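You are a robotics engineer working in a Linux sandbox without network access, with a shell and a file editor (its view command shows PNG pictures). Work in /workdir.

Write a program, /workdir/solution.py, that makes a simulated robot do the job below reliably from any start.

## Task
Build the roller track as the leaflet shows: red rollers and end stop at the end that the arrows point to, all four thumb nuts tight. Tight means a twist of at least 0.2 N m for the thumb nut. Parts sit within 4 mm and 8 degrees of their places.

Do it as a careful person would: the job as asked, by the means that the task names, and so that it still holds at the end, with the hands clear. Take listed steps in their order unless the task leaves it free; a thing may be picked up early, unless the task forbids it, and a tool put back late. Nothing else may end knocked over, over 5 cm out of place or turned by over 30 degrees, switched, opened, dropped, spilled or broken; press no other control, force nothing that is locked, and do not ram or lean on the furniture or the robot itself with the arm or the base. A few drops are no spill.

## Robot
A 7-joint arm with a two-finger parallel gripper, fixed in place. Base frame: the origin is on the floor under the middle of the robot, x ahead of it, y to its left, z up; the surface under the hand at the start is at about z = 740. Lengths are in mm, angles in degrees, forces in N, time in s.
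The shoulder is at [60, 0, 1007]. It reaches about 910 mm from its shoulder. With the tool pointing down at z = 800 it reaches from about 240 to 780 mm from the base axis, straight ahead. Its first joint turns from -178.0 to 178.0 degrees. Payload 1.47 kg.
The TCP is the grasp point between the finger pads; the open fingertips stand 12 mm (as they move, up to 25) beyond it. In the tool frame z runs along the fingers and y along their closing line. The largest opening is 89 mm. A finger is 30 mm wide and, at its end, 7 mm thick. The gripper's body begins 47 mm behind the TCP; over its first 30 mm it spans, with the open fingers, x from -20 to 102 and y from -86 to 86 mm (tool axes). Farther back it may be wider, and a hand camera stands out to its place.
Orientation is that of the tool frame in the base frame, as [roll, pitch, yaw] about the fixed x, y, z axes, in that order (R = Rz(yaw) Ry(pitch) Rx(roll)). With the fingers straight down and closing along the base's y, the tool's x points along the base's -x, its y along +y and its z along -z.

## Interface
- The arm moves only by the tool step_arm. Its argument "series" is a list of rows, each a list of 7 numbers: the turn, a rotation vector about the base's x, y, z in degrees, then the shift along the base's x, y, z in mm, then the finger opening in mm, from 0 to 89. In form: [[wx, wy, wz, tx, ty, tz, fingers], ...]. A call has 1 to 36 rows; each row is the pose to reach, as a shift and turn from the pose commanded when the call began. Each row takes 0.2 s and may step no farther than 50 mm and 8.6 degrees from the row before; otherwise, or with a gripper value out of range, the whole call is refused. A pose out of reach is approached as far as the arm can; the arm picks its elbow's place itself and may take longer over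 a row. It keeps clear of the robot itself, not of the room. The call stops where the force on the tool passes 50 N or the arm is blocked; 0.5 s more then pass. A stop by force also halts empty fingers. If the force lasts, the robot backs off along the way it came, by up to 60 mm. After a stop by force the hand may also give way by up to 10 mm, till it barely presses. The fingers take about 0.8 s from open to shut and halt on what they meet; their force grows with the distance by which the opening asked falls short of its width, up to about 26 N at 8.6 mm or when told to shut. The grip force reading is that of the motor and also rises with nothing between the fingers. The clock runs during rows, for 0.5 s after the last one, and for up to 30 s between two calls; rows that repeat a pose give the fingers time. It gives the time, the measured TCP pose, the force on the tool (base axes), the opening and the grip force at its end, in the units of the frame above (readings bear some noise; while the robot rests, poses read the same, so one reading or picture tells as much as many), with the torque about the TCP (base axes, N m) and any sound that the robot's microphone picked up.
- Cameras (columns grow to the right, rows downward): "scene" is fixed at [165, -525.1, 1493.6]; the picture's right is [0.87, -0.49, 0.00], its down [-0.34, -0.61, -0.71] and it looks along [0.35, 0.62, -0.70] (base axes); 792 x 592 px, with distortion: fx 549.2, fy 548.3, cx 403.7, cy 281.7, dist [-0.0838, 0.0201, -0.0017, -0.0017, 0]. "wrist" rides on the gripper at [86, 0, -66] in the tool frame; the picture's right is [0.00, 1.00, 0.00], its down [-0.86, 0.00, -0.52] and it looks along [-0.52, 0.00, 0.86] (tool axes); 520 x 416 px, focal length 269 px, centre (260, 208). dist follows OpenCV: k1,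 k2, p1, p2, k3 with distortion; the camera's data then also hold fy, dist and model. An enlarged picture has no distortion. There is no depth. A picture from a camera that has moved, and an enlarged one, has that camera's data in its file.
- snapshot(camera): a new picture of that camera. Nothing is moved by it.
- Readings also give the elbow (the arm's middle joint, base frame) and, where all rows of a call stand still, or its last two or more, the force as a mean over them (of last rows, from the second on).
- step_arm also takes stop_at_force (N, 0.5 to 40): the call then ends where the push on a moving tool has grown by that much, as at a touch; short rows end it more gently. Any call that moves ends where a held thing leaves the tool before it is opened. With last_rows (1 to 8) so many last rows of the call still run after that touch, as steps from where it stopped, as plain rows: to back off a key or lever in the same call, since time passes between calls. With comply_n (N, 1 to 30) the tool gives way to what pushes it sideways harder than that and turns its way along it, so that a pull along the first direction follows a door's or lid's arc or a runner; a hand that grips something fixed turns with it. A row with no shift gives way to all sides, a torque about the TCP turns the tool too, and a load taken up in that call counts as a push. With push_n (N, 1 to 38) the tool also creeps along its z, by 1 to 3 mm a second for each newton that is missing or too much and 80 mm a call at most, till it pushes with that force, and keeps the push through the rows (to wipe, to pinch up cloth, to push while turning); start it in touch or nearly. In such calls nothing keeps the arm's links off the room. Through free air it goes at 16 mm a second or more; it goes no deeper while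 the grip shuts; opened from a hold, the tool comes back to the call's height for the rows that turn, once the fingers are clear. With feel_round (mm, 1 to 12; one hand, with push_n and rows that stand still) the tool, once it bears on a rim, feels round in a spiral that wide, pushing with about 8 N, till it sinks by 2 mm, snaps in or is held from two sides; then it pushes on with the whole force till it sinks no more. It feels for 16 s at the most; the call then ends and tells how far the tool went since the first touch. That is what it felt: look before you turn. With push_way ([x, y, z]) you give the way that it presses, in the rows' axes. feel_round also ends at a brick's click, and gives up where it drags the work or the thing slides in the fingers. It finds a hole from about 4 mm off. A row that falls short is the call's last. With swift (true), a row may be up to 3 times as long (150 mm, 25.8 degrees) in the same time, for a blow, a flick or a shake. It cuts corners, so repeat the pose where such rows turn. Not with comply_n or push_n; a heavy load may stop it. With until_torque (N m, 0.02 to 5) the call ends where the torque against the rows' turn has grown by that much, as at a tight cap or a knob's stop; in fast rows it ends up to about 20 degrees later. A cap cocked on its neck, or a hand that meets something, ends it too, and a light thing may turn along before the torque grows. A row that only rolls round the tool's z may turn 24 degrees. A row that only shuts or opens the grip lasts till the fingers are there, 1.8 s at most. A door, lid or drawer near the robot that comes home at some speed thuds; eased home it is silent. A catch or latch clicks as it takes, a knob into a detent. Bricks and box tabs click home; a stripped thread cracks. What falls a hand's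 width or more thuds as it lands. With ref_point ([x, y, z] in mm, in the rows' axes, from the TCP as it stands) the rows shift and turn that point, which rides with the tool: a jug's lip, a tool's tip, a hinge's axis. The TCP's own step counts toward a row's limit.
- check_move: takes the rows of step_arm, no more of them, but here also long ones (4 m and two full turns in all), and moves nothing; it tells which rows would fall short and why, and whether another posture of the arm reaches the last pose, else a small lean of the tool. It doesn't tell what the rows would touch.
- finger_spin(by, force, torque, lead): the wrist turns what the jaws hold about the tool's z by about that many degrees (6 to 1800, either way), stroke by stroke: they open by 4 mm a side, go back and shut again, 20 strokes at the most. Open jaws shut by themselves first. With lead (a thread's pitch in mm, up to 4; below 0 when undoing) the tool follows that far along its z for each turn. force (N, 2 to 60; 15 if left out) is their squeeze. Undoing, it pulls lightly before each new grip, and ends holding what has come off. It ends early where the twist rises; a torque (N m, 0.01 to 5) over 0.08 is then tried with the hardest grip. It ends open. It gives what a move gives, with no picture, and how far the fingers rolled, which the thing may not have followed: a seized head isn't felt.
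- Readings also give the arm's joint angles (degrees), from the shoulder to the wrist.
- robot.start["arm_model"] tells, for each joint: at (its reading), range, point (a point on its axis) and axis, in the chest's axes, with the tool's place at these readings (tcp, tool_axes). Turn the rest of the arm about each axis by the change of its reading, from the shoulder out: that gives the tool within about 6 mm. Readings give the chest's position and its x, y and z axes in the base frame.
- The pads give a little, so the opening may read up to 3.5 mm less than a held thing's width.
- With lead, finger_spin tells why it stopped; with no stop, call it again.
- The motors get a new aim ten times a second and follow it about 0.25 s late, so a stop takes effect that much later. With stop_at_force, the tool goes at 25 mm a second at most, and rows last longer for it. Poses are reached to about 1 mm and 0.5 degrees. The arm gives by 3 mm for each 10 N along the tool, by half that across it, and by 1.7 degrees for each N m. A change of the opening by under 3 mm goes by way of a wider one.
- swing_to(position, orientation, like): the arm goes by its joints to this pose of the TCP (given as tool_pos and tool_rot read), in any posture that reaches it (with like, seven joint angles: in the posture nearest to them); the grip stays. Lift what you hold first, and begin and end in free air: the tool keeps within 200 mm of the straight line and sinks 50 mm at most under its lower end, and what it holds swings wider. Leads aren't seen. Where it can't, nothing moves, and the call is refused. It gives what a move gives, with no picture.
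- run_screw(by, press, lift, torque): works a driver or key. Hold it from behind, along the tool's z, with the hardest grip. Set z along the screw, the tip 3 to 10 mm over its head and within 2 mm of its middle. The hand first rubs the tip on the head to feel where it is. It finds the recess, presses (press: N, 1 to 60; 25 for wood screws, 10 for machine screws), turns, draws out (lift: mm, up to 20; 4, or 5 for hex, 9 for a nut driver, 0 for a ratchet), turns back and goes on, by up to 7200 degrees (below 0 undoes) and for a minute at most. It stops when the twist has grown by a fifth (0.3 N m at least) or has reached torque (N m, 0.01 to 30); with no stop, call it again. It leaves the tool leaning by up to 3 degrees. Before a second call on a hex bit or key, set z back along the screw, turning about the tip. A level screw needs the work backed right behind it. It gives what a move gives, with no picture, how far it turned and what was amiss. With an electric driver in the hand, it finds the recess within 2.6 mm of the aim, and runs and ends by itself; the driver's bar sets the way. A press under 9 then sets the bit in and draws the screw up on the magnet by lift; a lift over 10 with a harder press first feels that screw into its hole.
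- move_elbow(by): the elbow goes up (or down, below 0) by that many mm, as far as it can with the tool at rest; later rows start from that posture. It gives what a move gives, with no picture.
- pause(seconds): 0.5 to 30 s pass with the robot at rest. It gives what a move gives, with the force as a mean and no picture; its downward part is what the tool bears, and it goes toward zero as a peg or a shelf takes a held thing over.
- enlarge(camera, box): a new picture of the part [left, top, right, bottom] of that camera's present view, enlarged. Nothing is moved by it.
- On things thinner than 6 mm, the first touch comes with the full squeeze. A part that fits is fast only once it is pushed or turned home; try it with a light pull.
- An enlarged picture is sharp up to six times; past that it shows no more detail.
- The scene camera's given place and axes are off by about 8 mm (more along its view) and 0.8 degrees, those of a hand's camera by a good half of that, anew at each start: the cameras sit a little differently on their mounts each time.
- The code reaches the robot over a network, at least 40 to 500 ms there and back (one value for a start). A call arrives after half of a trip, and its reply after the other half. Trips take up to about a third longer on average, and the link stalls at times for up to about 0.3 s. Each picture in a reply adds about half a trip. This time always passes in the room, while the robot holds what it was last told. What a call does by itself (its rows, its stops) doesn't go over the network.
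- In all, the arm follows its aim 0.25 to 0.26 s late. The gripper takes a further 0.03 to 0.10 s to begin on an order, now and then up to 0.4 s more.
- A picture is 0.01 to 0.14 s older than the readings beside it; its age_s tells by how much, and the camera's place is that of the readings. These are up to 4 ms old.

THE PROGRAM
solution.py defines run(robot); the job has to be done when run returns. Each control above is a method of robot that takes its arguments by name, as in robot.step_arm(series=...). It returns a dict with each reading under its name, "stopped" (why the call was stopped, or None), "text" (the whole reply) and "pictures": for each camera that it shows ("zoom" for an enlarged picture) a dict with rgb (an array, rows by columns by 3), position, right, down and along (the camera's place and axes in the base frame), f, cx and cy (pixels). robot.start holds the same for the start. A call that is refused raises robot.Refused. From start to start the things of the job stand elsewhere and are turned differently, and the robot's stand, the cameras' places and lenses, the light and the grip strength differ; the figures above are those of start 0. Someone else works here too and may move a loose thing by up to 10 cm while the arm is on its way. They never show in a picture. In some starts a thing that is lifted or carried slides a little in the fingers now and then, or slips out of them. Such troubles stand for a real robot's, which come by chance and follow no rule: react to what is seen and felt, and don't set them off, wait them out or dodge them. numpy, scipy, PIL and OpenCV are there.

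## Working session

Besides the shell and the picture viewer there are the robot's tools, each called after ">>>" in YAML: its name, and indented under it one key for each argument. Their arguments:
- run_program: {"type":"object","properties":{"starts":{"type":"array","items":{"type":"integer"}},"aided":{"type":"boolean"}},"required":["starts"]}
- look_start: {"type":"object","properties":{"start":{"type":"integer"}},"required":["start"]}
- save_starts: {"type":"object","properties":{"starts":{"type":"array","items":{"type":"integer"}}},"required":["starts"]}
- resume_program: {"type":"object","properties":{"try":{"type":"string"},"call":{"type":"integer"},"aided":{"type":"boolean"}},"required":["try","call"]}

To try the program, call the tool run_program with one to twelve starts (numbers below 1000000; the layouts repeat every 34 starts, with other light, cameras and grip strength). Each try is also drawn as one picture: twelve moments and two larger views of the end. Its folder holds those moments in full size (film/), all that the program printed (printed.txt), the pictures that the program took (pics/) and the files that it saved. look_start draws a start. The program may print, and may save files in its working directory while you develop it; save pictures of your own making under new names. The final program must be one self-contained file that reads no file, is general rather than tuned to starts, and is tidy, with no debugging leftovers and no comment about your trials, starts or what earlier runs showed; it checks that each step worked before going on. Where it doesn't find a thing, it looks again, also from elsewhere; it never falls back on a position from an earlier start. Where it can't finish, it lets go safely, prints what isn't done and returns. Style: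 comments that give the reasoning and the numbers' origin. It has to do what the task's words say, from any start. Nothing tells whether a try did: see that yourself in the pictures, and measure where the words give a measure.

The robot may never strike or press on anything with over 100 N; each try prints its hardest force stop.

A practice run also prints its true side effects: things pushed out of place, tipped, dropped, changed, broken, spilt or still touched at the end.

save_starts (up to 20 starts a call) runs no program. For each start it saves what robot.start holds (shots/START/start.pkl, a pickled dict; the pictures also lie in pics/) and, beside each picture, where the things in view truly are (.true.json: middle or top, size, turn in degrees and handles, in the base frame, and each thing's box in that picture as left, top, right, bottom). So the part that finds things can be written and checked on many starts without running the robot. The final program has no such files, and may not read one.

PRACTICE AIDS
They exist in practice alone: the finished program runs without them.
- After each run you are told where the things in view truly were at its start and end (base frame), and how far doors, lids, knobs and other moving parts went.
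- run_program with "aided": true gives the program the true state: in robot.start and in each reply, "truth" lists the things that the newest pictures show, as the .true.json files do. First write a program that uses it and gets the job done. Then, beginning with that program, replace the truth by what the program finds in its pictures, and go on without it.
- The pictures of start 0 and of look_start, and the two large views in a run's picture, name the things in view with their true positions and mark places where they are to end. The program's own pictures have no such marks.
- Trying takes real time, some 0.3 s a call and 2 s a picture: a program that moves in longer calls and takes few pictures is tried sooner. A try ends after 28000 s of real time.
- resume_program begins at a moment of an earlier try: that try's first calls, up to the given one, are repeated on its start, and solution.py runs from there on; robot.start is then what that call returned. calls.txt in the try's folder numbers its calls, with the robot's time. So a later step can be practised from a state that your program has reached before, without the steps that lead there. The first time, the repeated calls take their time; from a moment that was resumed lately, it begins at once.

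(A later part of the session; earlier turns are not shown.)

```bash
cd /workdir; cat src/p4_arm.py src/p5_bench.py
```

```text
class Trouble(Exception):
    """A step went wrong in a way that a fresh look and another go may mend."""


class Arm:
    def __init__(self, robot):
        self.robot, self.reading = robot, robot.start
        self.kinematics = Kinematics(robot.start)
        self.opening = 89
        # Rows count from the commanded pose. The arm lands about 0.5 mm beside it, anew with each
        # move, so goals are measured from the aim: making up for the last miss would add a second.
        self.aim = self.pose

    @property
    def pose(self):
        pose = frame(self.reading["tool_pos"])
        pose[:3, :3] = Rotation.from_euler("xyz", self.reading["tool_rot"], degrees=True).as_matrix()
        return pose

    @property
    def width(self):
        return self.reading["grip_width"]

    def rows(self, rows, openings=None, **options):
        """Runs rows of (turn, shift); tells whether they ran to their end."""
        openings = openings or [self.opening] * len(rows)
        self.reading = self.robot.step_arm(series=np.c_[rows, openings].astype(float).tolist(), **options)
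        self.opening = openings[-1]
        goal = frame(turn=rows[-1][:3]) @ self.aim
        goal[:3, 3] = self.aim[:3, 3] + rows[-1][3:]
        return self.arrived(goal)

    def arrived(self, goal):
        done = not self.reading["stopped"] and "out of reach" not in self.reading["text"]
        self.aim = goal if done else self.pose
        return done

    def move(self, goal, step=40.0, **options):
        """A straight move, in rows of at most this many mm."""
        turn, shift = turn_of(goal @ inv(self.aim)), goal[:3, 3] - self.aim[:3, 3]
        count = int(np.clip(np.ceil(max(np.linalg.norm(shift) / step, np.linalg.norm(turn) / 8)), 1, 36))
        return self.rows([np.r_[turn, shift] * (i + 1) / count for i in range(count)], **options)

    def roll(self, by, step=23.5, **options):
        """Turns the tool about its own axis, clockwise as seen from above."""
        count = int(np.ceil(abs(by) / step))
        return self.rows([np.r_[self.aim[:3, 2] * by * (i + 1) / count, 0, 0, 0] for i in range(count)], **options)

    def feel_in(self):
        """Feels round for a hole and pushes down into it."""
        self.rows([np.zeros(6)] * 4, push_n=12, feel_round=3, push_way=[0, 0, -1])

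    def regrip(self, by, sink, opening):
        """Opens, rolls the tool back and shuts again, all in one call."""
        count = int(np.ceil(abs(by) / 23.5))
        shares = [0, *np.arange(1, count + 1) / max(count, 1), 1]
        return self.rows([np.r_[self.aim[:3, 2] * by, 0, 0, -sink] * share for share in shares], [opening] * (count + 1) + [0])

    def twist(self, pose):
        """How far the wrist is rolled, clockwise, from the middle of its range."""
        x, y = pose[:2, 3] - self.kinematics.shoulder[:2]
        return (np.degrees(np.arctan2(y, x)) - yaw_of(pose) + 180) % 360 - 180

    def swing(self, start, joints, goal):
        """Goes from one posture to another with the joints turning evenly."""
        angles = Rotation.from_matrix(goal[:3, :3]).as_euler("xyz", degrees=True)
        try:
            self.reading = self.robot.swing_to(position=goal[:3, 3].tolist(), orientation=angles.tolist(), like=joints.tolist())
        except self.robot.Refused:
            # The robot plans no swing to some leaning poses; the same way can be gone in straight bits.
            return all(self.move(pose) for pose in self.kinematics.way(start, joints, 15)[1:-1] + [goal])
        return self.arrived(goal)

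    def fingers(self, opening):
        if opening != self.opening:
            self.opening = opening
            self.rows([np.zeros(6)])

    def within_reach(self, pose, most=200):
        """The pose, drawn toward the shoulder as far as the arm needs, and its joint angles."""
        for pull in range(0, most + 1, 10):
            joints = self.kinematics.posture(self.drawn_in(pose, pull))
            if joints is not None:
                return self.drawn_in(pose, pull), joints
        return None, None

    def drawn_in(self, pose, by):
        way = self.kinematics.shoulder[:2] - pose[:2, 3]
        return flat(*way * by / np.linalg.norm(way), 0) @ pose
TABLE = 740.0
COUNTS = {RAIL: 2, BAR: 2, BRAKE: 2, PLAIN: 6, STOP: 1, BRIDGE: 1, SENSOR: 1, NUT: 4}
# A part can't leave its seat once one of these is mounted.
HELD_BY = {RAIL: {PLAIN, BRAKE}, PLAIN: {BAR}, BRAKE: {BAR}, BAR: {NUT}, NUT: {NUT}}
RACK_HEIGHT = 19.0
VANTAGES = ((520, 0), (640, 0), (480, 70))  # x and yaw of a row of pictures from above
STAND = 260.0  # the robot's own stand lies within this of its axis
CELLS = grid(np.arange(250, 850, 5), np.arange(-600, 700, 5), [TABLE]).reshape(120, 260, 3)


def convincing(shape, edges, colour):
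    """Round, shiny rollers show few of their edges but all of their colour."""
    return edges > 0.24 and colour > 0.8 if shape in ROLLERS else edges > 0.48 and colour > 0.4


def evened(shape, pose):
    """The same pose of a turned part, spun about its axis so that its x is level and its z highest."""
    axes = pose[:3, :3].copy()
    if shape in ROLLERS:
        axes[:, 1] = np.cross((0, 0, 1), axes[:, 0])
        axes[:, 2] = np.cross(axes[:, 0], axes[:, 1])
    elif shape in ROUND and np.abs(axes[:2, 2]).max() > 1e-3:
        axes[:, 0] = np.cross((0, 0, 1), axes[:, 2])
        axes[:, 1] = np.cross(axes[:, 2], axes[:, 0])
    pose = pose.copy()
    pose[:3, :3] = axes / np.linalg.norm(axes, axis=0)
    return pose


class Part:
    def __init__(self, shape, pose, seat=None):
        self.shape, self.pose, self.seat = shape, pose, seat


class Bench:
    """What is known of the table: the track so far, the loose parts, and what stands around them."""

    def __init__(self, robot):
        self.robot, self.arm, self.eyes = robot, Arm(robot), Eyes()
        self.base = None
        self.fixtures, self.loose = [], []
        self.mounted = []  # poses in the base's frame
        self.held = None  # pose in the tool's frame
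        self.bare = np.zeros(CELLS.shape[:2], bool)  # cells in which the table top has been seen

    def track(self):
        return [(BASE, np.eye(4))] + [(part.shape, part.pose) for part in self.mounted]

    def placed(self, base):
        return [(shape, base @ place) for shape, place in self.track()]

    def things(self, but=None):
        track = [] if self.base is None else self.placed(self.base)
        return track + [(part.shape, part.pose) for part in self.loose if part is not but]

    def missing(self, shape):
        return COUNTS[shape] - sum(part.shape is shape for part in self.loose + self.mounted)

    def room(self, tool, opening, held=None, but=None, enough=15.0, table=True):
        """Least distance of the hand, and of what it holds, from the table and all on it."""
        bodies = [(hand(opening), tool)] + ([(held.shape, tool @ held.pose)] if held else [])
        least = min([enough] + [apply(pose, shape.hull)[:, 2].min() - TABLE for shape, pose in bodies if table])
        for body, thing in itertools.product(bodies, self.things(but) + self.fixtures):
            least = clearance(*body, *thing, least)
        return least

    def look(self, at=None, zoom=2.0):
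        """A picture of the hand camera; with a point given, an enlarged one about that point."""
        view = View(self.robot.snapshot(camera="wrist")["pictures"]["wrist"], self.arm.width, self.eyes)
        if at is None:
            return [view]
        half = view.size / zoom / 2
        centre = np.clip(view.project(at), half, view.size - half)
        picture = self.robot.enlarge(camera="wrist", box=np.r_[centre - half, centre + half].tolist())["pictures"]["zoom"]
        return [view, View(picture, self.arm.width, self.eyes)]

    def lowest(self, tool):
        points = apply(tool, hand(self.arm.opening).hull)
        if self.held:
            points = np.vstack([points, apply(tool @ self.held.pose, self.held.shape.hull)])
        return points[:, 2].min()

    def above(self, tool, level):
        """The pose raised until all that the arm carries is so high over the table, and within reach."""
        return self.arm.within_reach(raised(tool, max(0, TABLE + level - self.lowest(tool))))

    def swing_room(self, a, b):
        return min(self.room(pose, self.arm.opening, self.held) for pose in self.arm.kinematics.way(a, b, 4))

    def travel(self, goal):
        """Brings the hand over the goal by the lowest clear way."""
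        arm, here = self.arm, self.arm.aim
        # A swing turns the joints evenly. Where a long part would sweep the leaflet, it goes by way
        # of a pose nearer the robot.
        for level, detour in itertools.product((80, 100, 125, 150, 200, 280), (0, 70, 140)):
            stops = [self.above(here, level), self.above(goal, level)]
            if self.lowest(here) > TABLE + level - 3:
                stops[0] = here, np.array(arm.reading["joint angles"])
            if any(pose is None for pose, _ in stops):
                continue
            if detour:
                middle = arm.kinematics.forward((stops[0][1] + stops[1][1]) / 2)[0]
                stops.insert(1, self.above(arm.drawn_in(middle, detour), level))
            if stops[1][0] is not None and all(self.swing_room(a[1], b[1]) >= 12 for a, b in zip(stops, stops[1:])):
                break
        else:
            raise Trouble("no clear way")
        log("travel", level, detour, stops[-1][0][:3, 3], yaw_of(stops[-1][0]))  #dbg
        self.rise(stops[0][0])
        for (_, start), (pose, joints) in zip(stops, stops[1:]):
            if not arm.swing(start, joints, pose):
                raise Trouble("stopped on the way")

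    def rise(self, goal):
        if gap(goal, self.arm.pose)[0] > 3 and not self.arm.move(goal, 25):
            raise Trouble("stopped on the way up")

    def view_from(self, point, yaw, distance, slant):
        """Takes the camera to look at a point, if the arm can get it there."""
        pose, _ = self.arm.within_reach(aimed(point, yaw, distance, slant), 120)
        if pose is None or self.room(pose, self.arm.opening, enough=30) < 30:
            return False
        self.travel(pose)
        return True

    def overview(self, x, yaw):
        self.arm.fingers(89)
        sides = (330, 0, -330) if self.arm.pose[1, 3] > 0 else (-330, 0, 330)
        views = [self.look()[0] for y in sides if self.view_from((x, y, TABLE), yaw, 490, 0)]
        if self.eyes.table_colour is None:
            self.eyes.learn_table_colour(views, TABLE)
        for view in views:
            self.bare |= view.sample(view.coloured("table"), view.project(CELLS), cv2.INTER_NEAREST) > 0
        return views

    def over_table(self, points, margin=10):
        """Which points lie over the table top, whose outline is that of the bare cells seen."""
        patches, _ = ndimage.label(ndimage.binary_opening(self.bare, iterations=2))
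        top = np.isin(patches, patches[self.bare & (np.linalg.norm(CELLS - self.base[:3, 3], axis=2) < 250)]) & (patches > 0)
        sides = ConvexHull(CELLS[top][:, :2]).equations
        inside = np.ones(len(points), bool)
        for *normal, offset in sides:
            inside &= points[:, :2] @ normal + offset < margin
        return inside

    def settle(self, views, shape, pose, others=(), slack=1.0):
        """Fits a part that lies near this pose, at this height and the same way up."""
        long = shape.high[0] > 100
        turn = 0 if shape in ROUND else 2.5 if long else 6
        spans = np.array([(40 if shape is RAIL else 15) if long else 9, 7 + 6 * (shape.high[1] > 50), 0, 0, 0, turn])
        level = flat(*pose[:3, 3], yaw_of(pose))
        group = [(shape, inv(level) @ pose)]
        level = search(views, group, level, spans * slack, others, step=2)
        return refine(views, group, level, (5, 5, 0.5, 0, 0, turn), others) @ group[0][1]

    def find_track(self, views):
        """Finds the base in pictures from above; what is known already stands unless they tell otherwise."""
        known = [] if self.base is None else [self.base]
        fits = []
        for pose in known + blobs(views, BASE, flat(0, 0, TABLE), (560, 0), 500, 3):
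            if known and gap(pose, self.base)[1] > 90:
                pose = pose @ flat(0, 0, 0, 180)
            pose = search(views, self.track(), pose, (15, 13, 0, 0, 0, 3), step=2)
            pose = refine(views, self.track(), pose, (5, 5, 0.5, 0, 0, 2.5))
            if np.linalg.norm(pose[:2, 3]) > STAND and judge(views, BASE, pose, self.placed(pose)[1:])[1] > 0.6:
                fits.append((edge_score(views, self.track(), pose), pose))
        log("track", [(round(score, 2), pose[:2, 3].round().tolist()) for score, pose in fits])  #dbg
        if fits:
            pose = max(fits, key=lambda fit: fit[0])[1]
            if not known or gap(pose, self.base)[0] > 3 or gap(pose, self.base)[1] > 1:
                self.base = pose
        return bool(fits)

    def first_look(self):
        """Finds the leaflet and the base, sets the camera right by the base, and finds the parts."""
        views = []
        for vantage in VANTAGES:
            views += self.overview(*vantage)
            for pose in blobs(views, LEAFLET, flat(0, 0, TABLE), (700, 0), 420, 1):
                pose = self.settle(views, LEAFLET, pose)
                self.fixtures = [(LEAFLET, pose), (SPOOLS, pose)]
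            if self.find_track(views) and self.fixtures:
                break
        if self.base is None:
            raise Trouble("the base is not to be seen")
        middle, close = self.base[:3, 3] + (0, 0, 20), []
        for yaw, distance, slant in ((-90, 330, 5), (-110, 220, 35), (0, 260, -5), (110, 220, 35), (90, 330, 5)):
            if self.view_from(middle, yaw, distance, slant):
                close += self.look(middle)
        for _ in range(2):
            self.base = along_arrows(close, self.eyes.calibrate(close, self.base))
        self.eyes.calibrated = True
        log("base", self.base[:3, 3], yaw_of(self.base), judge(close, BASE, self.base), len(close), self.eyes.mount_error[:3, 3], turn_of(self.eyes.mount_error))  #dbg
        self.take_stock(views)

    def take_stock(self, views):
        """Finds the parts as they are laid out; where two claim one spot, the better fit has it."""
        found, track = [], self.things()
        for shape, count in COUNTS.items():
            for pose in blobs(views, shape, flat(0, 0, TABLE + RACK_HEIGHT * (shape in ROLLERS)), self.base[:2, 3], 620, count + 5):
                pose = self.settle(views, shape, pose, track)
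                edges, colour, _ = judge(views, shape, pose, track)
                log("  cand", shape.name, pose[:3, 3], edges, colour, error(shape, pose))  #dbg
                # The kit lies round its base; like things farther off belong to other work.
                far = (np.linalg.norm(pose[:2, 3] - self.base[:2, 3]) / 800) ** 2
                if convincing(shape, edges, colour) and np.linalg.norm(pose[:2, 3]) > STAND:
                    found.append((edges + 0.3 * colour - far, Part(shape, pose)))
        for _, part in sorted(found, key=lambda entry: -entry[0]):
            if self.missing(part.shape) and all(clearance(part.shape, part.pose, *thing, 1) > -3 for thing in self.things()):
                self.loose.append(part)
        log("stock", [(part.shape.name, error(part.shape, part.pose)[:2].round().tolist()) for part in self.loose])  #dbg

    def confirm(self, views, part):
        """Whether these pictures leave a loose part where it was thought to be."""
        others = self.things(part)
        pose = self.settle(views, part.shape, part.pose, others, 0.3)
        edges, colour, seen = judge(views, part.shape, pose, others)
        log("  confirm", part.shape.name, edges, colour, seen, gap(pose, part.pose))  #dbg
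        return seen < 0.5 or convincing(part.shape, edges, colour) and gap(pose, part.pose)[0] < 5

    def leads(self, views, shape, near):
        """Spots with a fair patch of the part's colour that no known thing accounts for; nearest first."""
        spots, things = [], self.things() + [(ARROWS, self.base)]
        size = np.sort(shape.high - shape.low)
        for view in views:
            patches = cv2.morphologyEx(np.uint8(view.unexplained(shape.colour, things) > 0), cv2.MORPH_OPEN, np.ones((3, 3)))
            _, _, stats, middles = cv2.connectedComponentsWithStats(patches)
            scale = view.f / (view.camera[2, 3] - TABLE)
            for area, middle in zip(stats[1:, 4] / scale ** 2 / (size[1] * size[2]), middles[1:]):
                spot = view.on_level(middle, TABLE + 25)
                if 0.12 < area < 4 and all(fixture.distance(apply(inv(pose), [spot]))[0] > 0 for fixture, pose in self.fixtures):
                    spots.append((*spot, np.linalg.norm(spot[:2] - near[:2]) + 150 * abs(np.log(area))))
        spots = np.array(sorted(spots, key=lambda spot: spot[3])).reshape(-1, 4)[:, :3]
        return spots[self.over_table(spots)]

    def examine(self, shape, spot):
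        """Looks at a spot from all round; returns the pose of the part there, if there is one."""
        distance, zoom = (210, 2.2) if shape in ROUND else (340, 1.3) if shape in (RAIL, BAR) else (270, 1.8)
        views = []
        for ways in (((0, 5), (-90, 5)), ((-120, 35), (-90, 35), (-60, 35)), ((0, 35), (0, 20)), ((120, 35), (90, 35), (60, 35))):
            if any(self.view_from(spot, yaw, distance, slant) for yaw, slant in ways):
                views.append(self.look(spot, zoom)[1])
        others = self.things()
        save_state(self, (shape, spot, len(views)))  #dbg
        lump = cloud(views, shape, spot, TABLE, others + [(ARROWS, self.base)], self.over_table)
        if len(lump) < 20:
            log("examine", shape.name, spot, "nothing")  #dbg
            return None
        pose = evened(shape, fit_anyhow(views, shape, lump, others))
        edges, colour, _ = judge(views, shape, pose, others)
        log("examine", shape.name, spot, len(views), len(lump), edges, colour, pose[:3, 3], tilt_of(pose), error(shape, pose))  #dbg
        keep(views, [(shape, pose)], 4)  #dbg
        if not convincing(shape, edges, colour):
            return None
        # So small a part shows its tilt only to a few degrees; one that is nearly upright is upright.
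        return flat(*pose[:3, 3]) if shape in ROUND and tilt_of(pose) < 5 else pose

    def seek(self, views, shape, near, tried):
        """Adds the missing parts of a kind to the loose ones; spots already tried are passed over."""
        for _ in range(self.missing(shape) + 3):
            fresh = [spot for spot in self.leads(views, shape, near) if all(np.linalg.norm(spot - old) > 30 for old in tried)]
            log("leads", shape.name, [spot[:2].round().tolist() for spot in fresh[:6]])  #dbg
            if not fresh:
                return
            tried.append(fresh[0])
            pose = self.examine(shape, fresh[0])
            if pose is not None:
                self.loose.append(Part(shape, pose))
            if not self.missing(shape):
                return

    def survey(self, near, wanted):
        """Checks all that is known against new pictures and seeks what is missing, the wanted kinds hardest."""
        tried = {shape: [] for shape in COUNTS}
        for turn, vantage in enumerate(VANTAGES):
            views = self.overview(*vantage)
            if not turn:
                self.find_track(views)
                self.loose = [part for part in self.loose if self.confirm(views, part)]
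            for shape in filter(self.missing, wanted if turn else COUNTS):
                self.seek(views, shape, near, tried[shape])
            if not any(map(self.missing, wanted)):
                return

    def fit_track(self, views, others=()):
        """The base's pose in these pictures; the camera's own place is only known to 0.3 mm."""
        return refine(views, self.track(), self.base, (1, 1, 0.5, 0, 0, 0.4), others, reaches=(2, 1.5, 1, 0.7))

    def inspect(self):
        """Looks the track over from near by; parts that have left their seats count as missing."""
        views = []
        for x, yaw in ((-70, -90), (70, -90), (0, 60)):
            spot = apply(self.base, (x, 0, BAR_TOP))
            if self.view_from(spot, yaw, 270, 10):
                views += self.look(spot, 1.5)[1:]
        if len(views) < 2:
            raise Trouble("the track can't be looked at")
        loose = [(part.shape, part.pose) for part in self.loose]
        self.base = refine(views, self.track(), self.base, (2, 2, 0.3, 0, 0, 1), loose, reaches=(3, 2, 1.5, 1))
        kinds = {part.shape for part in self.mounted}
        for part in [part for part in self.mounted if not kinds & HELD_BY.get(part.shape, set())]:
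            self.mounted.remove(part)
            if self.sits(views, part.shape, part.seat):
                self.mounted.append(part)
        keep(views, self.things(), 4)  #dbg

    def sits(self, views, shape, seat):
        """The part as mounted if these pictures show it at its seat, else None."""
        freedom = (2, 2, 1, 0, 0.5, 1 * (shape not in ROUND))
        pose = refine(views, shape, self.base @ seat, freedom, self.things())
        edges, colour, _ = judge(views, shape, pose, self.things())
        log("seated", shape.name, edges, colour, (inv(self.base @ seat) @ pose)[:3, 3], turn_of(inv(self.base @ seat) @ pose), "err", error(shape, pose))  #dbg
        # The task allows 4 mm; a picture is good to about 1.
        return Part(shape, inv(self.base) @ pose, seat) if edges > 0.4 and gap(self.base @ seat, pose)[0] < 3 else None
```

```bash
cd /workdir; cat src/p6_right.py
```

```text
# Where a part can be pinched when it lies any way up: a box in its frame, and the axis across it.
PINCHES = {
    RAIL: [((-12, -9, 0), (12, 9, 30), 1), ((-12, -9, 0), (12, 9, 30), 2), ((-12, -9, 18), (12, 9, 30), 0)],
    BAR: [((-30, -9, 0), (30, 9, 16), 1), ((-30, -9, 0), (30, 9, 16), 2)],
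    STOP: [((-28, -12, 3), (28, 12, 17), 1), ((-28, -10, 0), (28, 10, 20), 2)],
    BRIDGE: [((-30, -14, 40), (30, 14, 50), 1), ((-30, -14, 40), (30, 14, 50), 2), ((38, -14, 0), (56, 14, 40), 0)],
    NUT: [((-13, -1, 6), (13, 1, 16), 0)],
    SENSOR: [((-12, -1, 10), (12, 1, 30), 0)],
    PLAIN: [((-25, -11, -1), (25, 11, 1), 1)],
    BRAKE: [((-25, -11, -1), (25, 11, 1), 1)],
}
# Height of the centre of mass, from the parts' volumes.
BALANCE = {RAIL: 13.6, BAR: 8.2, STOP: 10, BRIDGE: 31, NUT: 9.7, SENSOR: 17.5, PLAIN: 0, BRAKE: 0}
ROLLS = np.arange(-180, 180, 3)
UPWARD = np.c_[np.zeros(len(ROLLS)), np.sin(np.radians(ROLLS)), np.cos(np.radians(ROLLS))]


def topples(shape):
    """For each roll about its x at which a part may be let go, the roll at which it comes to rest."""
    heights = -((shape.hull - (0, 0, BALANCE[shape])) @ UPWARD.T).min(0)
    index = np.arange(len(ROLLS))
    downhill = (index + np.argmin([np.roll(heights, 1), heights - 1e-6, np.roll(heights, -1)], 0) - 1) % len(index)
    for _ in ROLLS:
        index = downhill[index]
    return ROLLS[index]


@functools.lru_cache(maxsize=None)
def pinches(shape):
    """All ways to hold a part and set it down: (cost, tool in the part's frame, width, roll at release).

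    The cost is low where the part ends nearly upright, has little way to fall, and is held well.
    """
    rest = ROLLS if shape in ROLLERS else topples(shape)
    # The roll at release is taken to be uncertain by 9 degrees.
    outcome = np.max([np.abs(np.roll(rest, shift)) for shift in range(-3, 4)], 0) * (shape not in ROLLERS)
    outcome = (outcome + np.abs((ROLLS - rest + 180) % 360 - 180)) / 10
    floor = (shape.hull @ UPWARD.T).min(0)
    ways = []
    for (low, high, axis), side, angle in itertools.product(PINCHES[shape], (-1, 1), range(0, 360, 10)):
        middle, width = np.add(low, high) / 2, high[axis] - low[axis]
        face = grid(*[[middle[i]] if i == axis else np.arange(low[i], high[i] + 1) for i in range(3)])
        across, other = side * np.eye(3)[axis], np.eye(3)[axis - 1]
        jaws = frame(middle)
        jaws[:3, :3] = np.c_[np.cross(across, other), across, other]
        jaws = jaws @ frame(turn=(0, angle, 0))
        sideways, _, deep = apply(inv(jaws), face).T
        corners = np.vstack([grid(*zip(*block)) for block in hand(width + 4).blocks])
        for bite, offset in itertools.product((5, 7, 10, 14), range(-20, 21, 4)):
            tip = deep.min() + bite
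            pressed = (np.abs(sideways - offset) < 14.5) & (deep <= tip)
            if pressed.sum() < 12:
                continue
            depth, spread = tip - deep[pressed].min(), np.sqrt(face[pressed].var(0).sum())
            grasp = jaws @ frame((offset, 0, tip - fingertip(width)))
            lean = np.degrees(np.arccos((-UPWARD @ grasp[:3, 2]).clip(-1, 1)))
            clear = (apply(grasp, corners) @ UPWARD.T).min(0) - floor
            costs = np.where((clear > 0) & (lean < 66), outcome + lean / 25 - clear.clip(max=3) / 3, np.inf)
            if depth >= 4 and np.isfinite(costs.min()):
                lever = np.linalg.norm(face[pressed].mean(0) - (0, 0, BALANCE[shape]))
                ways.append((costs.min() - min(depth, 9) / 3 - min(spread, 5) / 2 + lever / 20, grasp, width, ROLLS[costs.argmin()]))
    return ways


class Righting(Bench):
    """Takes a part that lies awkwardly and sets it down in the open, nearer to upright."""

    def plan_pinch(self, part, least):
        shape, options = part.shape, []
        spins = [frame(turn=np.multiply((1, 0, 0) if shape in ROLLERS else (0, 0, 1), angle))
                 for angle in (range(0, 360, 15) if shape in ROLLERS + ROUND else (0, 180))]
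        for spin in spins:
            pose = part.pose @ spin
            for cost, grasp, width, roll in pinches(shape):
                down = -pose[2, :3] @ grasp[:3, 2]
                if down > 0.5:
                    options.append((cost + np.degrees(np.arccos(min(down, 1))) / 25, spin, grasp, width, roll))
        for cost, spin, grasp, width, roll in sorted(options, key=lambda option: option[0]):
            tool = part.pose @ spin @ grasp
            if apply(tool, hand(width + 4).hull)[:, 2].min() < TABLE + 1:
                continue
            for opening in (width + 10, width + 6, width + 3):
                if (clearance(hand(opening), grasp, shape, np.eye(4), 2) > 1
                        and min(self.room(tool @ frame((0, 0, -back)), opening, but=part, enough=3) for back in (0, 15, 30)) > least):
                    break
            else:
                continue
            if all(self.arm.kinematics.posture(pose, 36) is not None for pose in (tool, raised(tool @ frame((0, 0, -30)), 30))):
                log("pinch", cost, width, opening, "roll", roll, "->", topples(shape)[ROLLS == roll], "lean", 180 - tilt_of(tool), grasp[:3, 3])  #dbg
                yield spin, grasp, width, opening, roll

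    def open_spot(self, part, grasp, width, roll):
        """The tool's pose to set a part down on free table, rolled so far about its x."""
        shape = part.shape
        lying = frame(turn=(roll, 0, 0))
        lying = raised(lying, -apply(lying, shape.hull)[:, 2].min())
        # What is neither bare table nor a known thing is taken to be as high as the roller rack.
        points = apply(lying @ grasp, hand(width + 4).hull)
        footprint = np.vstack([points[points[:, 2] < 45], apply(lying, shape.hull)])[::3]
        known = np.min([thing.distance(apply(inv(pose), CELLS.reshape(-1, 3))) for thing, pose in self.things()], 0) < 15
        safe = ndimage.binary_erosion(ndimage.binary_closing(self.bare | known.reshape(self.bare.shape)), iterations=3)
        spots = CELLS[::3, ::3][(safe & self.bare)[::3, ::3]]
        # Parts are easiest to take at about 480 mm from the robot's axis.
        order = np.abs(np.linalg.norm(spots[:, :2], axis=1) - 480) + 0.4 * np.linalg.norm(spots - self.base[:3, 3], axis=1)
        others = [thing for thing in self.things(part) + self.fixtures]
        for margin in (35, 18):
            for spot, yaw in itertools.product(spots[order.argsort()], range(0, 360, 15)):
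                place = flat(*spot, yaw)
                cells = ((apply(place, footprint) - CELLS[0, 0])[:, :2] / 5).round().astype(int)
                if (cells < 0).any() or (cells >= safe.shape).any() or not safe[tuple(cells.T)].all():
                    continue
                tool = place @ lying @ grasp
                if (all(clearance(shape, place @ lying, *thing, margin) >= margin for thing in others)
                        and self.room(tool, width + 4, but=part, enough=8, table=False) >= 8
                        and all(self.arm.kinematics.posture(raised(tool, up), 45) is not None for up in (0, 90))):
                    return tool
        return None
```

```bash
cd /workdir; cat src/p7_job.py
```

```text
# For each part: the width between the pads, how high over its origin the fingertips go, and how far
# over its seat it first meets its stud, peg or notch.
WIDTH = {RAIL: 18, BAR: 18, PLAIN: 22, BRAKE: 22, NUT: 26, STOP: 24, BRIDGE: 28, SENSOR: 24}
TIP = {RAIL: 9, BAR: 4.5, PLAIN: -4.5, BRAKE: -4.5, NUT: 4, STOP: 3.5, BRIDGE: 36, SENSOR: 14}
ENTRY = {RAIL: 55, BAR: 25, PLAIN: 12, BRAKE: 12, NUT: 9, STOP: 11, BRIDGE: 11, SENSOR: 10}
STROKE, THREAD_PITCH = 140, 1.25
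PLAY = 0.6  # of a stud in its hole, to each side
STEPS = ((RAIL,), ROLLERS, (BAR,), (NUT,), (BRIDGE,), (SENSOR,), (STOP,))


def grasps(shape):
    """Tool poses in the part's frame with their costs: upright and in the middle is best."""
    offsets = (0, -12, 12, -25, 25) if shape in (RAIL, BAR) else (0,) if shape in ROUND else (0, -10, 10)
    yaws = range(0, 360, 15) if shape in ROUND else (0, 180)
    rolls = (0, *range(-40, 0, 5), *range(5, 41, 5)) if shape in ROLLERS else (0,)
    pitches = (0,) if shape is NUT else (0, -4, 4, -8, 8, -14, 14, -20, 20)
    for offset, yaw, roll, pitch in itertools.product(offsets, yaws, rolls, pitches):
        tip = TIP[shape] + 12 * abs(np.sin(np.radians(pitch))) * (shape not in ROLLERS) + abs(roll) / 30
        lean = flat(offset, 0, 0, yaw) @ frame(turn=(roll, 0, 0)) @ frame((0, 0, tip), (0, pitch, 0))
        yield abs(offset) / 4 + abs(roll) / 3 + abs(pitch), lean @ DOWN @ frame((0, 0, -fingertip(WIDTH[shape])))


def in_hand(shape, pose):
    """A part's pose in the tool's frame, with the turn that a round part doesn't show taken out."""
    axes = pose[:3, :3].copy()
    if shape in ROLLERS:
        axes[:, 1] = np.cross((0, 0, -1), axes[:, 0])
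        axes[:, 2] = np.cross(axes[:, 0], axes[:, 1])
    elif shape in ROUND:
        axes[:, 1] = np.cross(axes[:, 2], (1, 0, 0))
        axes[:, 0] = np.cross(axes[:, 1], axes[:, 2])
    pose = pose.copy()
    pose[1, 3] = 0
    pose[:3, :3] = axes / np.linalg.norm(axes, axis=0)
    return pose


class Job(Righting):
    def seatings(self, held, seat):
        """The seat, turned in each way that the part fits it and the hand can bring it; roomiest first."""
        ways = []
        for yaw in range(0, 360, 15) if held.shape in ROUND else (0, 180):
            turned = seat @ flat(0, 0, 0, yaw)
            tool = self.base @ turned @ inv(held.pose)
            if all(self.arm.kinematics.posture(raised(tool, up), 34) is not None for up in (0, ENTRY[held.shape] + 6)):
                room = self.room(tool, WIDTH[held.shape] + 5, enough=3)
                # A nut starts with the wrist wound back, so that one stroke takes it onto the thread.
                wanted = -STROKE if held.shape is NUT else self.arm.twist(self.arm.aim)
                if room > 0.5:
                    ways.append((abs(self.arm.twist(tool) - wanted) / 200 - room, turned))
        return [turned for _, turned in sorted(ways, key=lambda way: way[0])]

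    def plan_grasp(self, part, seat):
        """The cheapest grasp that is in reach and clear of the neighbours, here and at the seat."""
        shape, best = part.shape, None
        turn = lambda grasp: abs(self.arm.twist(part.pose @ grasp) - self.arm.twist(self.arm.aim)) / 200
        for cost, grasp in sorted(((cost + turn(grasp), grasp) for cost, grasp in grasps(shape)), key=lambda g: g[0]):
            if best and cost >= best[0]:
                break
            tool = part.pose @ grasp
            if any(self.arm.kinematics.posture(raised(tool, up), 36) is None for up in (0, 30)):
                continue
            # The gap left between the fingers and the part counts as room, too.
            room, opening = max((min(spare / 2, self.room(tool, WIDTH[shape] + spare, but=part, enough=6) + 0.5), WIDTH[shape] + spare)
                                for spare in (12, 8, 5))
            cost += 4 * (4 - min(room, 4))
            if room > 1 and (not best or cost < best[0]) and self.seatings(Part(shape, in_hand(shape, inv(grasp))), seat):
                best = cost, grasp, opening
        log("grasp", *((best[0], best[2], best[1][:3, 3], turn_of(best[1] @ DOWN)) if best else ("none",)))  #dbg
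        return best and best[1:]

    def check(self, part, slack):
        """Measures a loose part anew from where the hand is."""
        views, others = self.look(), self.things(part)
        pose = self.settle(views, part.shape, part.pose, others, slack)
        edges, colour, seen = judge(views, part.shape, pose, others)
        log("check", part.shape.name, edges, colour, seen, "moved", (inv(part.pose) @ pose)[:3, 3], turn_of(inv(part.pose) @ pose), "err", error(part.shape, pose))  #dbg
        keep(views, [(part.shape, pose)])  #dbg
        if not convincing(part.shape, edges, colour) or gap(pose, part.pose)[0] > 7:
            self.loose.remove(part)
            raise Trouble(f"the {part.shape.name} is not where it was")
        part.pose = pose

    def grip(self, part, grasp, opening, width, back):
        """Comes in along the tool, with a last look from so many mm short, and shuts the fingers."""
        arm = self.arm
        arm.opening = opening
        if not arm.move(part.pose @ grasp @ frame((0, 0, -back)), 20, stop_at_force=6):
            raise Trouble(f"stopped over the {part.shape.name}")
        self.check(part, 0.3)
        self.loose.remove(part)
        if not arm.move(part.pose @ grasp, 5, stop_at_force=6):
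            raise Trouble("the fingers met something")
        arm.fingers(0)
        self.held, self.width, self.origin = Part(part.shape, inv(arm.pose) @ part.pose), width, arm.aim
        if not self.holding():
            self.held = None
            raise Trouble(f"missed the {part.shape.name}")

    def holding(self):
        # The pads give, so the opening reads up to 3.5 mm under the width.
        return -4.5 < self.arm.width - self.width < 2

    def lift(self):
        if not self.arm.move(raised(self.arm.aim, 16), 8):
            raise Trouble("stopped on the way up")

    def pick(self, part, seat):
        """Takes hold of an upright part so that it can be seated; tells whether there is such a grasp."""
        shape, plan = part.shape, self.plan_grasp(part, seat)
        if plan:
            self.travel(part.pose @ plan[0])
            self.check(part, 1.0)
            plan = self.plan_grasp(part, seat)
        if plan:
            self.grip(part, *plan, WIDTH[shape], shape.high[2] - TIP[shape] + 6)
            self.held.pose = in_hand(shape, self.held.pose)
        return bool(plan)

    def lay_out(self, part, least):
        """Sets an awkward part down in the open, nearer to upright; tells whether there is a way to."""
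        for spin, grasp, width, opening, roll in itertools.islice(self.plan_pinch(part, least), 4):
            goal = self.open_spot(part, grasp, width, roll)
            if goal is not None:
                break
        else:
            return False
        part.pose = part.pose @ spin
        self.travel(part.pose @ grasp @ frame((0, 0, -30)))
        self.grip(part, grasp, opening, width, 30)
        self.lift()
        self.travel(goal)
        self.set_down(goal)
        pose = self.examine(part.shape, (goal @ inv(grasp))[:3, 3])
        if pose is None:
            raise Trouble(f"the {part.shape.name} is not where it was set down")
        self.loose.append(Part(part.shape, pose))
        return True

    def set_down(self, tool):
        """Lowers the held part till it bears, lets go, and draws back along the fingers."""
        arm = self.arm
        if arm.move(raised(tool, 8), 15, stop_at_force=4):
            arm.move(raised(tool, -4), 1, stop_at_force=3)
        log("set down", arm.pose[2, 3] - tool[2, 3], arm.width)  #dbg
        self.held = None
        arm.fingers(self.width + 4)
        arm.move(arm.aim @ frame((0, 0, -30)), 6)
        self.stand_clear()

    def stand_clear(self):
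        arm = self.arm
        arm.move(raised(arm.aim, max(0, TABLE + 110 - self.lowest(arm.aim))), 15)
        arm.fingers(89)

    def measure(self, slack):
        """Measures the held part and the track in one picture, so that the camera's errors cancel."""
        views, held = self.look(), self.held
        tool, shape = views[0].tool, held.shape
        pose = tool @ held.pose
        if not self.holding():
            raise Trouble(f"the {shape.name} has slipped out")
        # One picture can't tell a small part's shift along the line of sight. It can only have slid
        # downward, while a long one may also have swung about the pads.
        long = shape not in ROUND
        freedom = (1.5, 0.5, 1, 0.3 * (shape not in ROLLERS), 2, 0.7) if long else (0.4, 0.5, 0.3, 0, 0, 0)
        starts = [pose] + [search(views, shape, pose, (x * long, 0, z, 0, pitch * long, 0), step=1)
                           for x, z, pitch in ((4, 3, 2), (12, 10, 8))[:1 + slack]]
        fits = [refine(views, shape, start, freedom, reaches=(1.5, 1, 0.7, 0.5)) for start in starts]
        scores = [edge_score(views, shape, fit) - 0.05 * (i > 0) for i, fit in enumerate(fits)]
        pose = fits[int(np.argmax(scores))]
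        base = self.fit_track(views, [(shape, pose)])
        track = edge_score(views, self.track(), base, [(shape, pose)])
        log("measure", judge(views, shape, pose), "slid", (inv(tool @ held.pose) @ pose)[:3, 3], turn_of(inv(tool @ held.pose) @ pose), "base", track, (inv(self.base) @ base)[:3, 3], turn_of(inv(self.base) @ base)[2], "err", error(shape, pose))  #dbg
        keep(views, [(shape, pose)] + [(s, base @ p) for s, p in self.track()])  #dbg
        if track < 0.4:
            raise Trouble("the track is not where it was")
        held.pose = inv(tool) @ pose
        return base

    def offer(self, seat, aside):
        """Brings the held part just over its seat; returns the tool's pose for it seated."""
        arm, held = self.arm, self.held
        seat = next(iter(self.seatings(held, seat)), None)
        if seat is None:
            raise Trouble(f"the {held.shape.name} can't be seated as it is held")
        self.travel(self.base @ seat @ inv(held.pose))
        for slack in (1, 0, 0, 0):
            base = self.measure(slack)
            self.base = flat(*base[:2, 3], self.base[2, 3], yaw_of(base))
            seated = base @ seat @ frame((aside, 0, 0)) @ inv(held.pose)
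            hover = raised(seated, ENTRY[held.shape] + 4)
            distance, angle = gap(arm.aim, hover)
            if not arm.move(hover, 10, stop_at_force=5):
                raise Trouble("met something over the seat")
            if distance < 1.5 and angle < 0.6:
                break
        return seat, seated

    def lower(self, seated, entry):
        """Lowers the part till it bears; tells how far over its seat it stopped."""
        depths = np.r_[2:11:2, np.arange(15, entry, 5), np.arange(max(12, entry), entry + 9, 2)]
        self.arm.rows([(0, 0, 0, 0, 0, -depth) for depth in depths], stop_at_force=5)
        short = self.arm.pose[2, 3] - seated[2, 3]
        log("lower", short, self.arm.reading["force"], self.arm.reading["moment"], (inv(seated) @ self.arm.pose)[:3, 3])  #dbg
        return short

    def sweep(self):
        """The range of the wrist's roll, about its present one, in which the hand clears everything."""
        arm, ends = self.arm, []
        now = arm.twist(arm.aim)
        for way in (-1, 1):
            end = now
            while way * end < STROKE - 5 and self.room(arm.aim @ flat(0, 0, 0, end + 10 * way - now), 34, enough=5) >= 5:
                end += 10 * way
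            ends.append(end)
        return ends

    def start_thread(self):
        """Turns the nut onto its stud under a light push, and tries it with a light pull."""
        arm = self.arm
        axis = flat(*(arm.aim @ self.held.pose)[:3, 3])
        by = np.clip(self.sweep()[1] - arm.twist(arm.aim), 0, 170)
        arm.move(raised(arm.aim, -0.8))
        arm.move(axis @ flat(0, 0, -THREAD_PITCH * by / 360, -by) @ inv(axis) @ arm.aim, until_torque=0.2)
        level = arm.pose[2, 3]
        caught = not arm.move(raised(arm.aim, 8), 0.7, stop_at_force=4)
        log("thread", by, caught, arm.pose[2, 3] - level)  #dbg
        return caught

    def tighten(self, seat):
        arm = self.arm
        stud = (self.base @ seat)[:2, 3]
        first, last = self.sweep()
        level = arm.aim[2, 3]
        bottom = self.base[2, 3] + BAR_TOP + TIP[NUT] + fingertip(WIDTH[NUT])

        def regrip(centred):
            if not centred:
                arm.fingers(34)
                arm.move(flat(*stud, max(level, bottom), yaw_of(arm.aim)) @ DOWN)
            arm.regrip(first - arm.twist(arm.aim), arm.aim[2, 3] - max(level, bottom), 34)
            if abs(arm.width - WIDTH[NUT]) > 3:
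                raise Trouble("the nut is gone")

        turned = 0
        while turned < 3300:
            regrip(turned > 0)
            free = arm.roll(last - first, until_torque=0.15)
            turned += arm.twist(arm.aim) - first
            level -= THREAD_PITCH * (arm.twist(arm.aim) - first) / 360
            if not free:
                break
        log("run down", turned, first, last, level - bottom)  #dbg
        for wanted in (0.27, 0.27, 0.24, 0.24, 0.22, 0.22):
            regrip(False)
            arm.roll(min(90, last - first - 40), 5)
            log("held twist", arm.reading["moment"])  #dbg
            arm.regrip(0, 0, 34)
            felt = not arm.roll(45, 1.5, until_torque=float(np.clip(wanted - arm.reading["moment"][2], 0.1, 0.5)))
            log("twist", wanted, felt, arm.reading["moment"], arm.reading["grasp_force"])  #dbg
            if felt:
                return
        raise Trouble("the nut is not tight")

    def insert(self, seat):
        """Seats the held part, or starts it on its thread; returns the seat as the part is turned in it."""
        arm, shape = self.arm, self.held.shape
        # Two pegs leave a window of about 1 mm along the part, so later goes aim a little to each side.
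        for aside in (0, 0, 0.8, -0.8, 0, 0):
            turned, seated = self.offer(seat, aside)
            short = self.lower(seated, ENTRY[shape])
            if shape is SENSOR and short > 2.5 and self.holding():
                arm.feel_in()
                short = arm.pose[2, 3] - seated[2, 3]
                log("felt", short, (inv(seated) @ arm.pose)[:3, 3])  #dbg
            home = self.holding() and (self.start_thread() if shape is NUT else short < 2.5)
            if not self.holding():
                raise Trouble(f"the {shape.name} has slipped out")
            if home:
                return turned
            if shape is not NUT:
                arm.move(raised(arm.aim, ENTRY[shape] + 5 - short), 8)
        raise Trouble(f"the {shape.name} does not go in")

    def haul(self):
        """The least shift of the base that brings each stud under the upright hand, clear of the loose parts."""
        studs = apply(self.base, grid((-STUD_X, STUD_X), (-STUD_Y, STUD_Y), [BAR_TOP + 45]))
        way = self.arm.kinematics.shoulder[:2] - studs[:, :2].mean(0)
        bearing = np.degrees(np.arctan2(way[1], way[0]))
        shifts = []
        # Nothing may end more than 50 mm from its place, and squaring the bars takes a few more.
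        for by, off in itertools.product(range(0, 41, 4), (0, -20, 20, -40, 40)):
            shift = apply(flat(0, 0, 0, bearing + off), (by, 0, 0))
            if all(self.arm.kinematics.posture(frame(stud + shift) @ DOWN, 36) is not None for stud in studs):
                if not by:
                    break
                room = min(clearance(BASE, frame(shift) @ self.base, part.shape, part.pose, 8) for part in self.loose)
                shifts.append((by - 3 * room, shift))
        return min(shifts, key=lambda entry: entry[0])[1] if shifts else np.zeros(3)

    def shove(self, shift):
        """Pushes the held part sideways against its studs, which takes the base along."""
        before = self.arm.pose
        self.arm.move(frame(shift) @ self.arm.aim, 3, stop_at_force=20)
        log("shove", shift, self.arm.pose[:3, 3] - before[:3, 3], self.arm.reading["force"])  #dbg
        # The play in the holes takes up the first millimetre.
        self.base = frame((self.arm.pose - before)[:3, 3] * (1, 1, 0) * (1 - 1 / np.linalg.norm(shift))) @ self.base

    def put(self, seat, threaded):
        """Mounts the held part, lets go, and sees that it sits."""
        arm, shape = self.arm, self.held.shape
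        if not threaded:
            self.lift()
            seat = self.insert(seat)
        # The bars' play on the studs would spread their pegs by up to 2.5 mm, more than the bridge and
        # the stop take. Pressed against the studs the same way, the two bars lie parallel.
        side = -np.sign(self.base[:2, 1] @ self.base[:2, 3])
        shift = self.haul() if shape is RAIL else 3.5 * side * self.base[:3, 1] * (shape is BAR)
        if shift.any():
            self.shove(shift)
        self.held = None
        if shape is NUT and not DEV.get("quick"):  #dbg
            self.tighten(seat)  #dbg
        elif shape is NUT:  #dbg
            seat = raised(seat, 6)  #dbg
        #fin if shape is NUT:
        #fin     self.tighten(seat)
        arm.fingers(WIDTH[shape] + (8 if shape in ROUND else 5))
        arm.move(raised(arm.aim, 45), 15)
        views, mine = self.look(), [(shape, self.base @ seat)]
        base = search(views, self.track(), self.base, (4, 4, 0, 0, 0, 1.5), mine) if shift.any() else self.base
        base = refine(views, self.track(), base, (2, 2, 0.5, 0, 0, 0.8), mine, reaches=(3, 2, 1.5, 1, 0.7))
        log("base crept", (inv(self.base) @ base)[:3, 3], yaw_of(inv(self.base) @ base), edge_score(views, self.track(), base, mine), error(BASE, base))  #dbg
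        self.base = flat(*base[:2, 3], self.base[2, 3], yaw_of(base))
        part = self.sits(views, shape, seat)
        keep(views, [(shape, base @ seat)] + self.placed(base))  #dbg
        if not part:
            raise Trouble(f"the {shape.name} does not sit right")
        if shape is BAR:
            log("bar", part.pose[:3, 3], yaw_of(part.pose), side)  #dbg
            part.pose = frame((0, side * PLAY, 0)) @ seat
        self.mounted.append(part)

    def seats(self, shape):
        """The free seats for a kind of part, in the base's frame, in the order to fill them."""
        # The far side goes first, while nothing hides it; but the base is hauled by the near rail.
        sides = sorted((-STUD_Y, STUD_Y), key=lambda y: np.linalg.norm(apply(self.base, (0, y, 0))[:2]),
                       reverse=shape is not RAIL or not self.haul().any())
        if shape in (RAIL, BAR):
            seats = [flat(0, y, PLATE_TOP if shape is RAIL else RAIL_TOP) for y in sides]
        elif shape in ROLLERS:
            seats = [flat((i - 3.5) * NOTCH_PITCH, 0, AXLE_HEIGHT, 90) for i in (range(6) if shape is PLAIN else (7, 6))]
        elif shape is NUT:
            seats = [flat(x, y, BAR_TOP) for y in sides for x in (-STUD_X, STUD_X)]
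        elif shape is SENSOR:
            seats = [flat(*apply(part.pose, (0, 0, 40))) for part in self.mounted if part.shape is BRIDGE]
        else:
            way = 1 if shape is STOP else -1
            a, b = (apply(bar.pose, (way * np.sign(bar.pose[0, 0]) * PEG_X, 0, 0))[:2] for bar in self.mounted if bar.shape is BAR)
            seats = [flat(*(a + b) / 2, BAR_TOP, np.degrees(np.arctan2(*(a - b)[::-1])))]
        return [seat for seat in seats if all(gap(seat, part.seat)[0] > 8 for part in self.mounted)]

    def due(self):
        """The kinds of part that the leaflet's first unfinished step still needs."""
        for step in STEPS:
            shapes = [shape for shape in step if sum(part.shape is shape for part in self.mounted) < COUNTS[shape]]
            if shapes:
                return shapes
        return []

    def mount(self, shapes):
        """Mounts one part of these kinds, or brings one nearer to it."""
        def awkward(part):
            return tilt_of(part.pose) > 3 or np.abs(apply(inv(self.base), part.pose[:3, 3])[:2] / BASE.high[:2]).max() < 1.1

        # What has fallen may lie in the way of the rest, so it goes first; then the nearest.
        parts = sorted((part for part in self.loose if part.shape in shapes),
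                       key=lambda part: (not awkward(part), np.linalg.norm(part.pose[:2, 3])))
        if not parts:
            raise Trouble(f"no {shapes[0].name} is to be found")
        for part in parts:
            shape, place = part.shape, inv(self.base) @ part.pose
            log("=====", len(self.mounted), part.shape.name, DEV["n"], "tilt", tilt_of(part.pose), place[:3, 3]); save_state(self)  #dbg
            seats = self.seats(shape)
            under = [seat for seat in seats if np.linalg.norm((place - seat)[:2, 3]) < 3 and tilt_of(place) < 5]
            if under and shape not in (NUT, BAR) and abs(place[2, 3] - under[0][2, 3]) < 2 and (
                    shape is SENSOR or abs(place[:3, 0] @ under[0][:3, 0]) > 0.998):
                # It has fallen into its seat.
                self.loose.remove(part)
                self.mounted.append(Part(shape, place, under[0]))
                return
            if tilt_of(part.pose) < (3 if shape in ROUND else 25) and self.pick(part, (under + seats)[0]):
                return self.put((under + seats)[0], shape is NUT and bool(under) and self.start_thread())
            if awkward(part) and self.lay_out(part, 1.5):
                return
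        # As a last resort the fingers may brush a neighbour; they stop at a few newtons.
        if not any(self.lay_out(part, least) for least in (1.5, -1.5) for part in parts):
            raise Trouble(f"the {shapes[0].name} can't be taken as it lies")

    def let_go(self):
        """Puts a held part back where it came from, or failing that straight down, and stands clear."""
        arm = self.arm
        if self.held and self.holding():
            goal = raised(arm.aim, TABLE - self.lowest(arm.aim))
            with contextlib.suppress(Trouble):
                self.travel(self.origin)
                goal = self.origin
            self.set_down(goal)
        else:
            self.held = None
            arm.fingers(int(min(89, arm.width + 8)))
            self.stand_clear()

    def recover(self):
        near = self.origin[:3, 3] if self.held and self.holding() else self.arm.pose[:3, 3]
        self.let_go()
        self.survey(near, self.due())
        self.inspect()

    def build(self):
        """Works through the leaflet; after any trouble it looks at everything anew."""
        goes, troubled = collections.Counter(), False
        while True:
            goes[len(self.mounted)] += 1
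            try:
                if troubled:
                    self.recover()
                troubled = False
                if self.due():
                    self.mount(self.due())
                if not self.due():
                    self.inspect()
                    if not self.due():
                        return
            except (Trouble, self.robot.Refused) as trouble:
                log("TROUBLE", trouble, DEV["n"]); save_state(self)  #dbg
                goes[len(self.mounted)] += 1
                troubled, reason = True, str(trouble)
            if goes[len(self.mounted)] > 12:
                raise Trouble(reason if troubled else "a part does not come upright")


def run(robot):
    job = Job(robot)
    try:
        job.first_look()
        job.build()
        print("The roller track is built.")
    except (Trouble, robot.Refused) as trouble:
        with contextlib.suppress(Trouble, robot.Refused):
            job.let_go()
        left = {shape.name: count - sum(part.shape is shape for part in job.mounted) for shape, count in COUNTS.items()}
        print(f"Not finished: {trouble}. Not mounted:", ", ".join(f"{count} {name}" for name, count in left.items() if count))
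```

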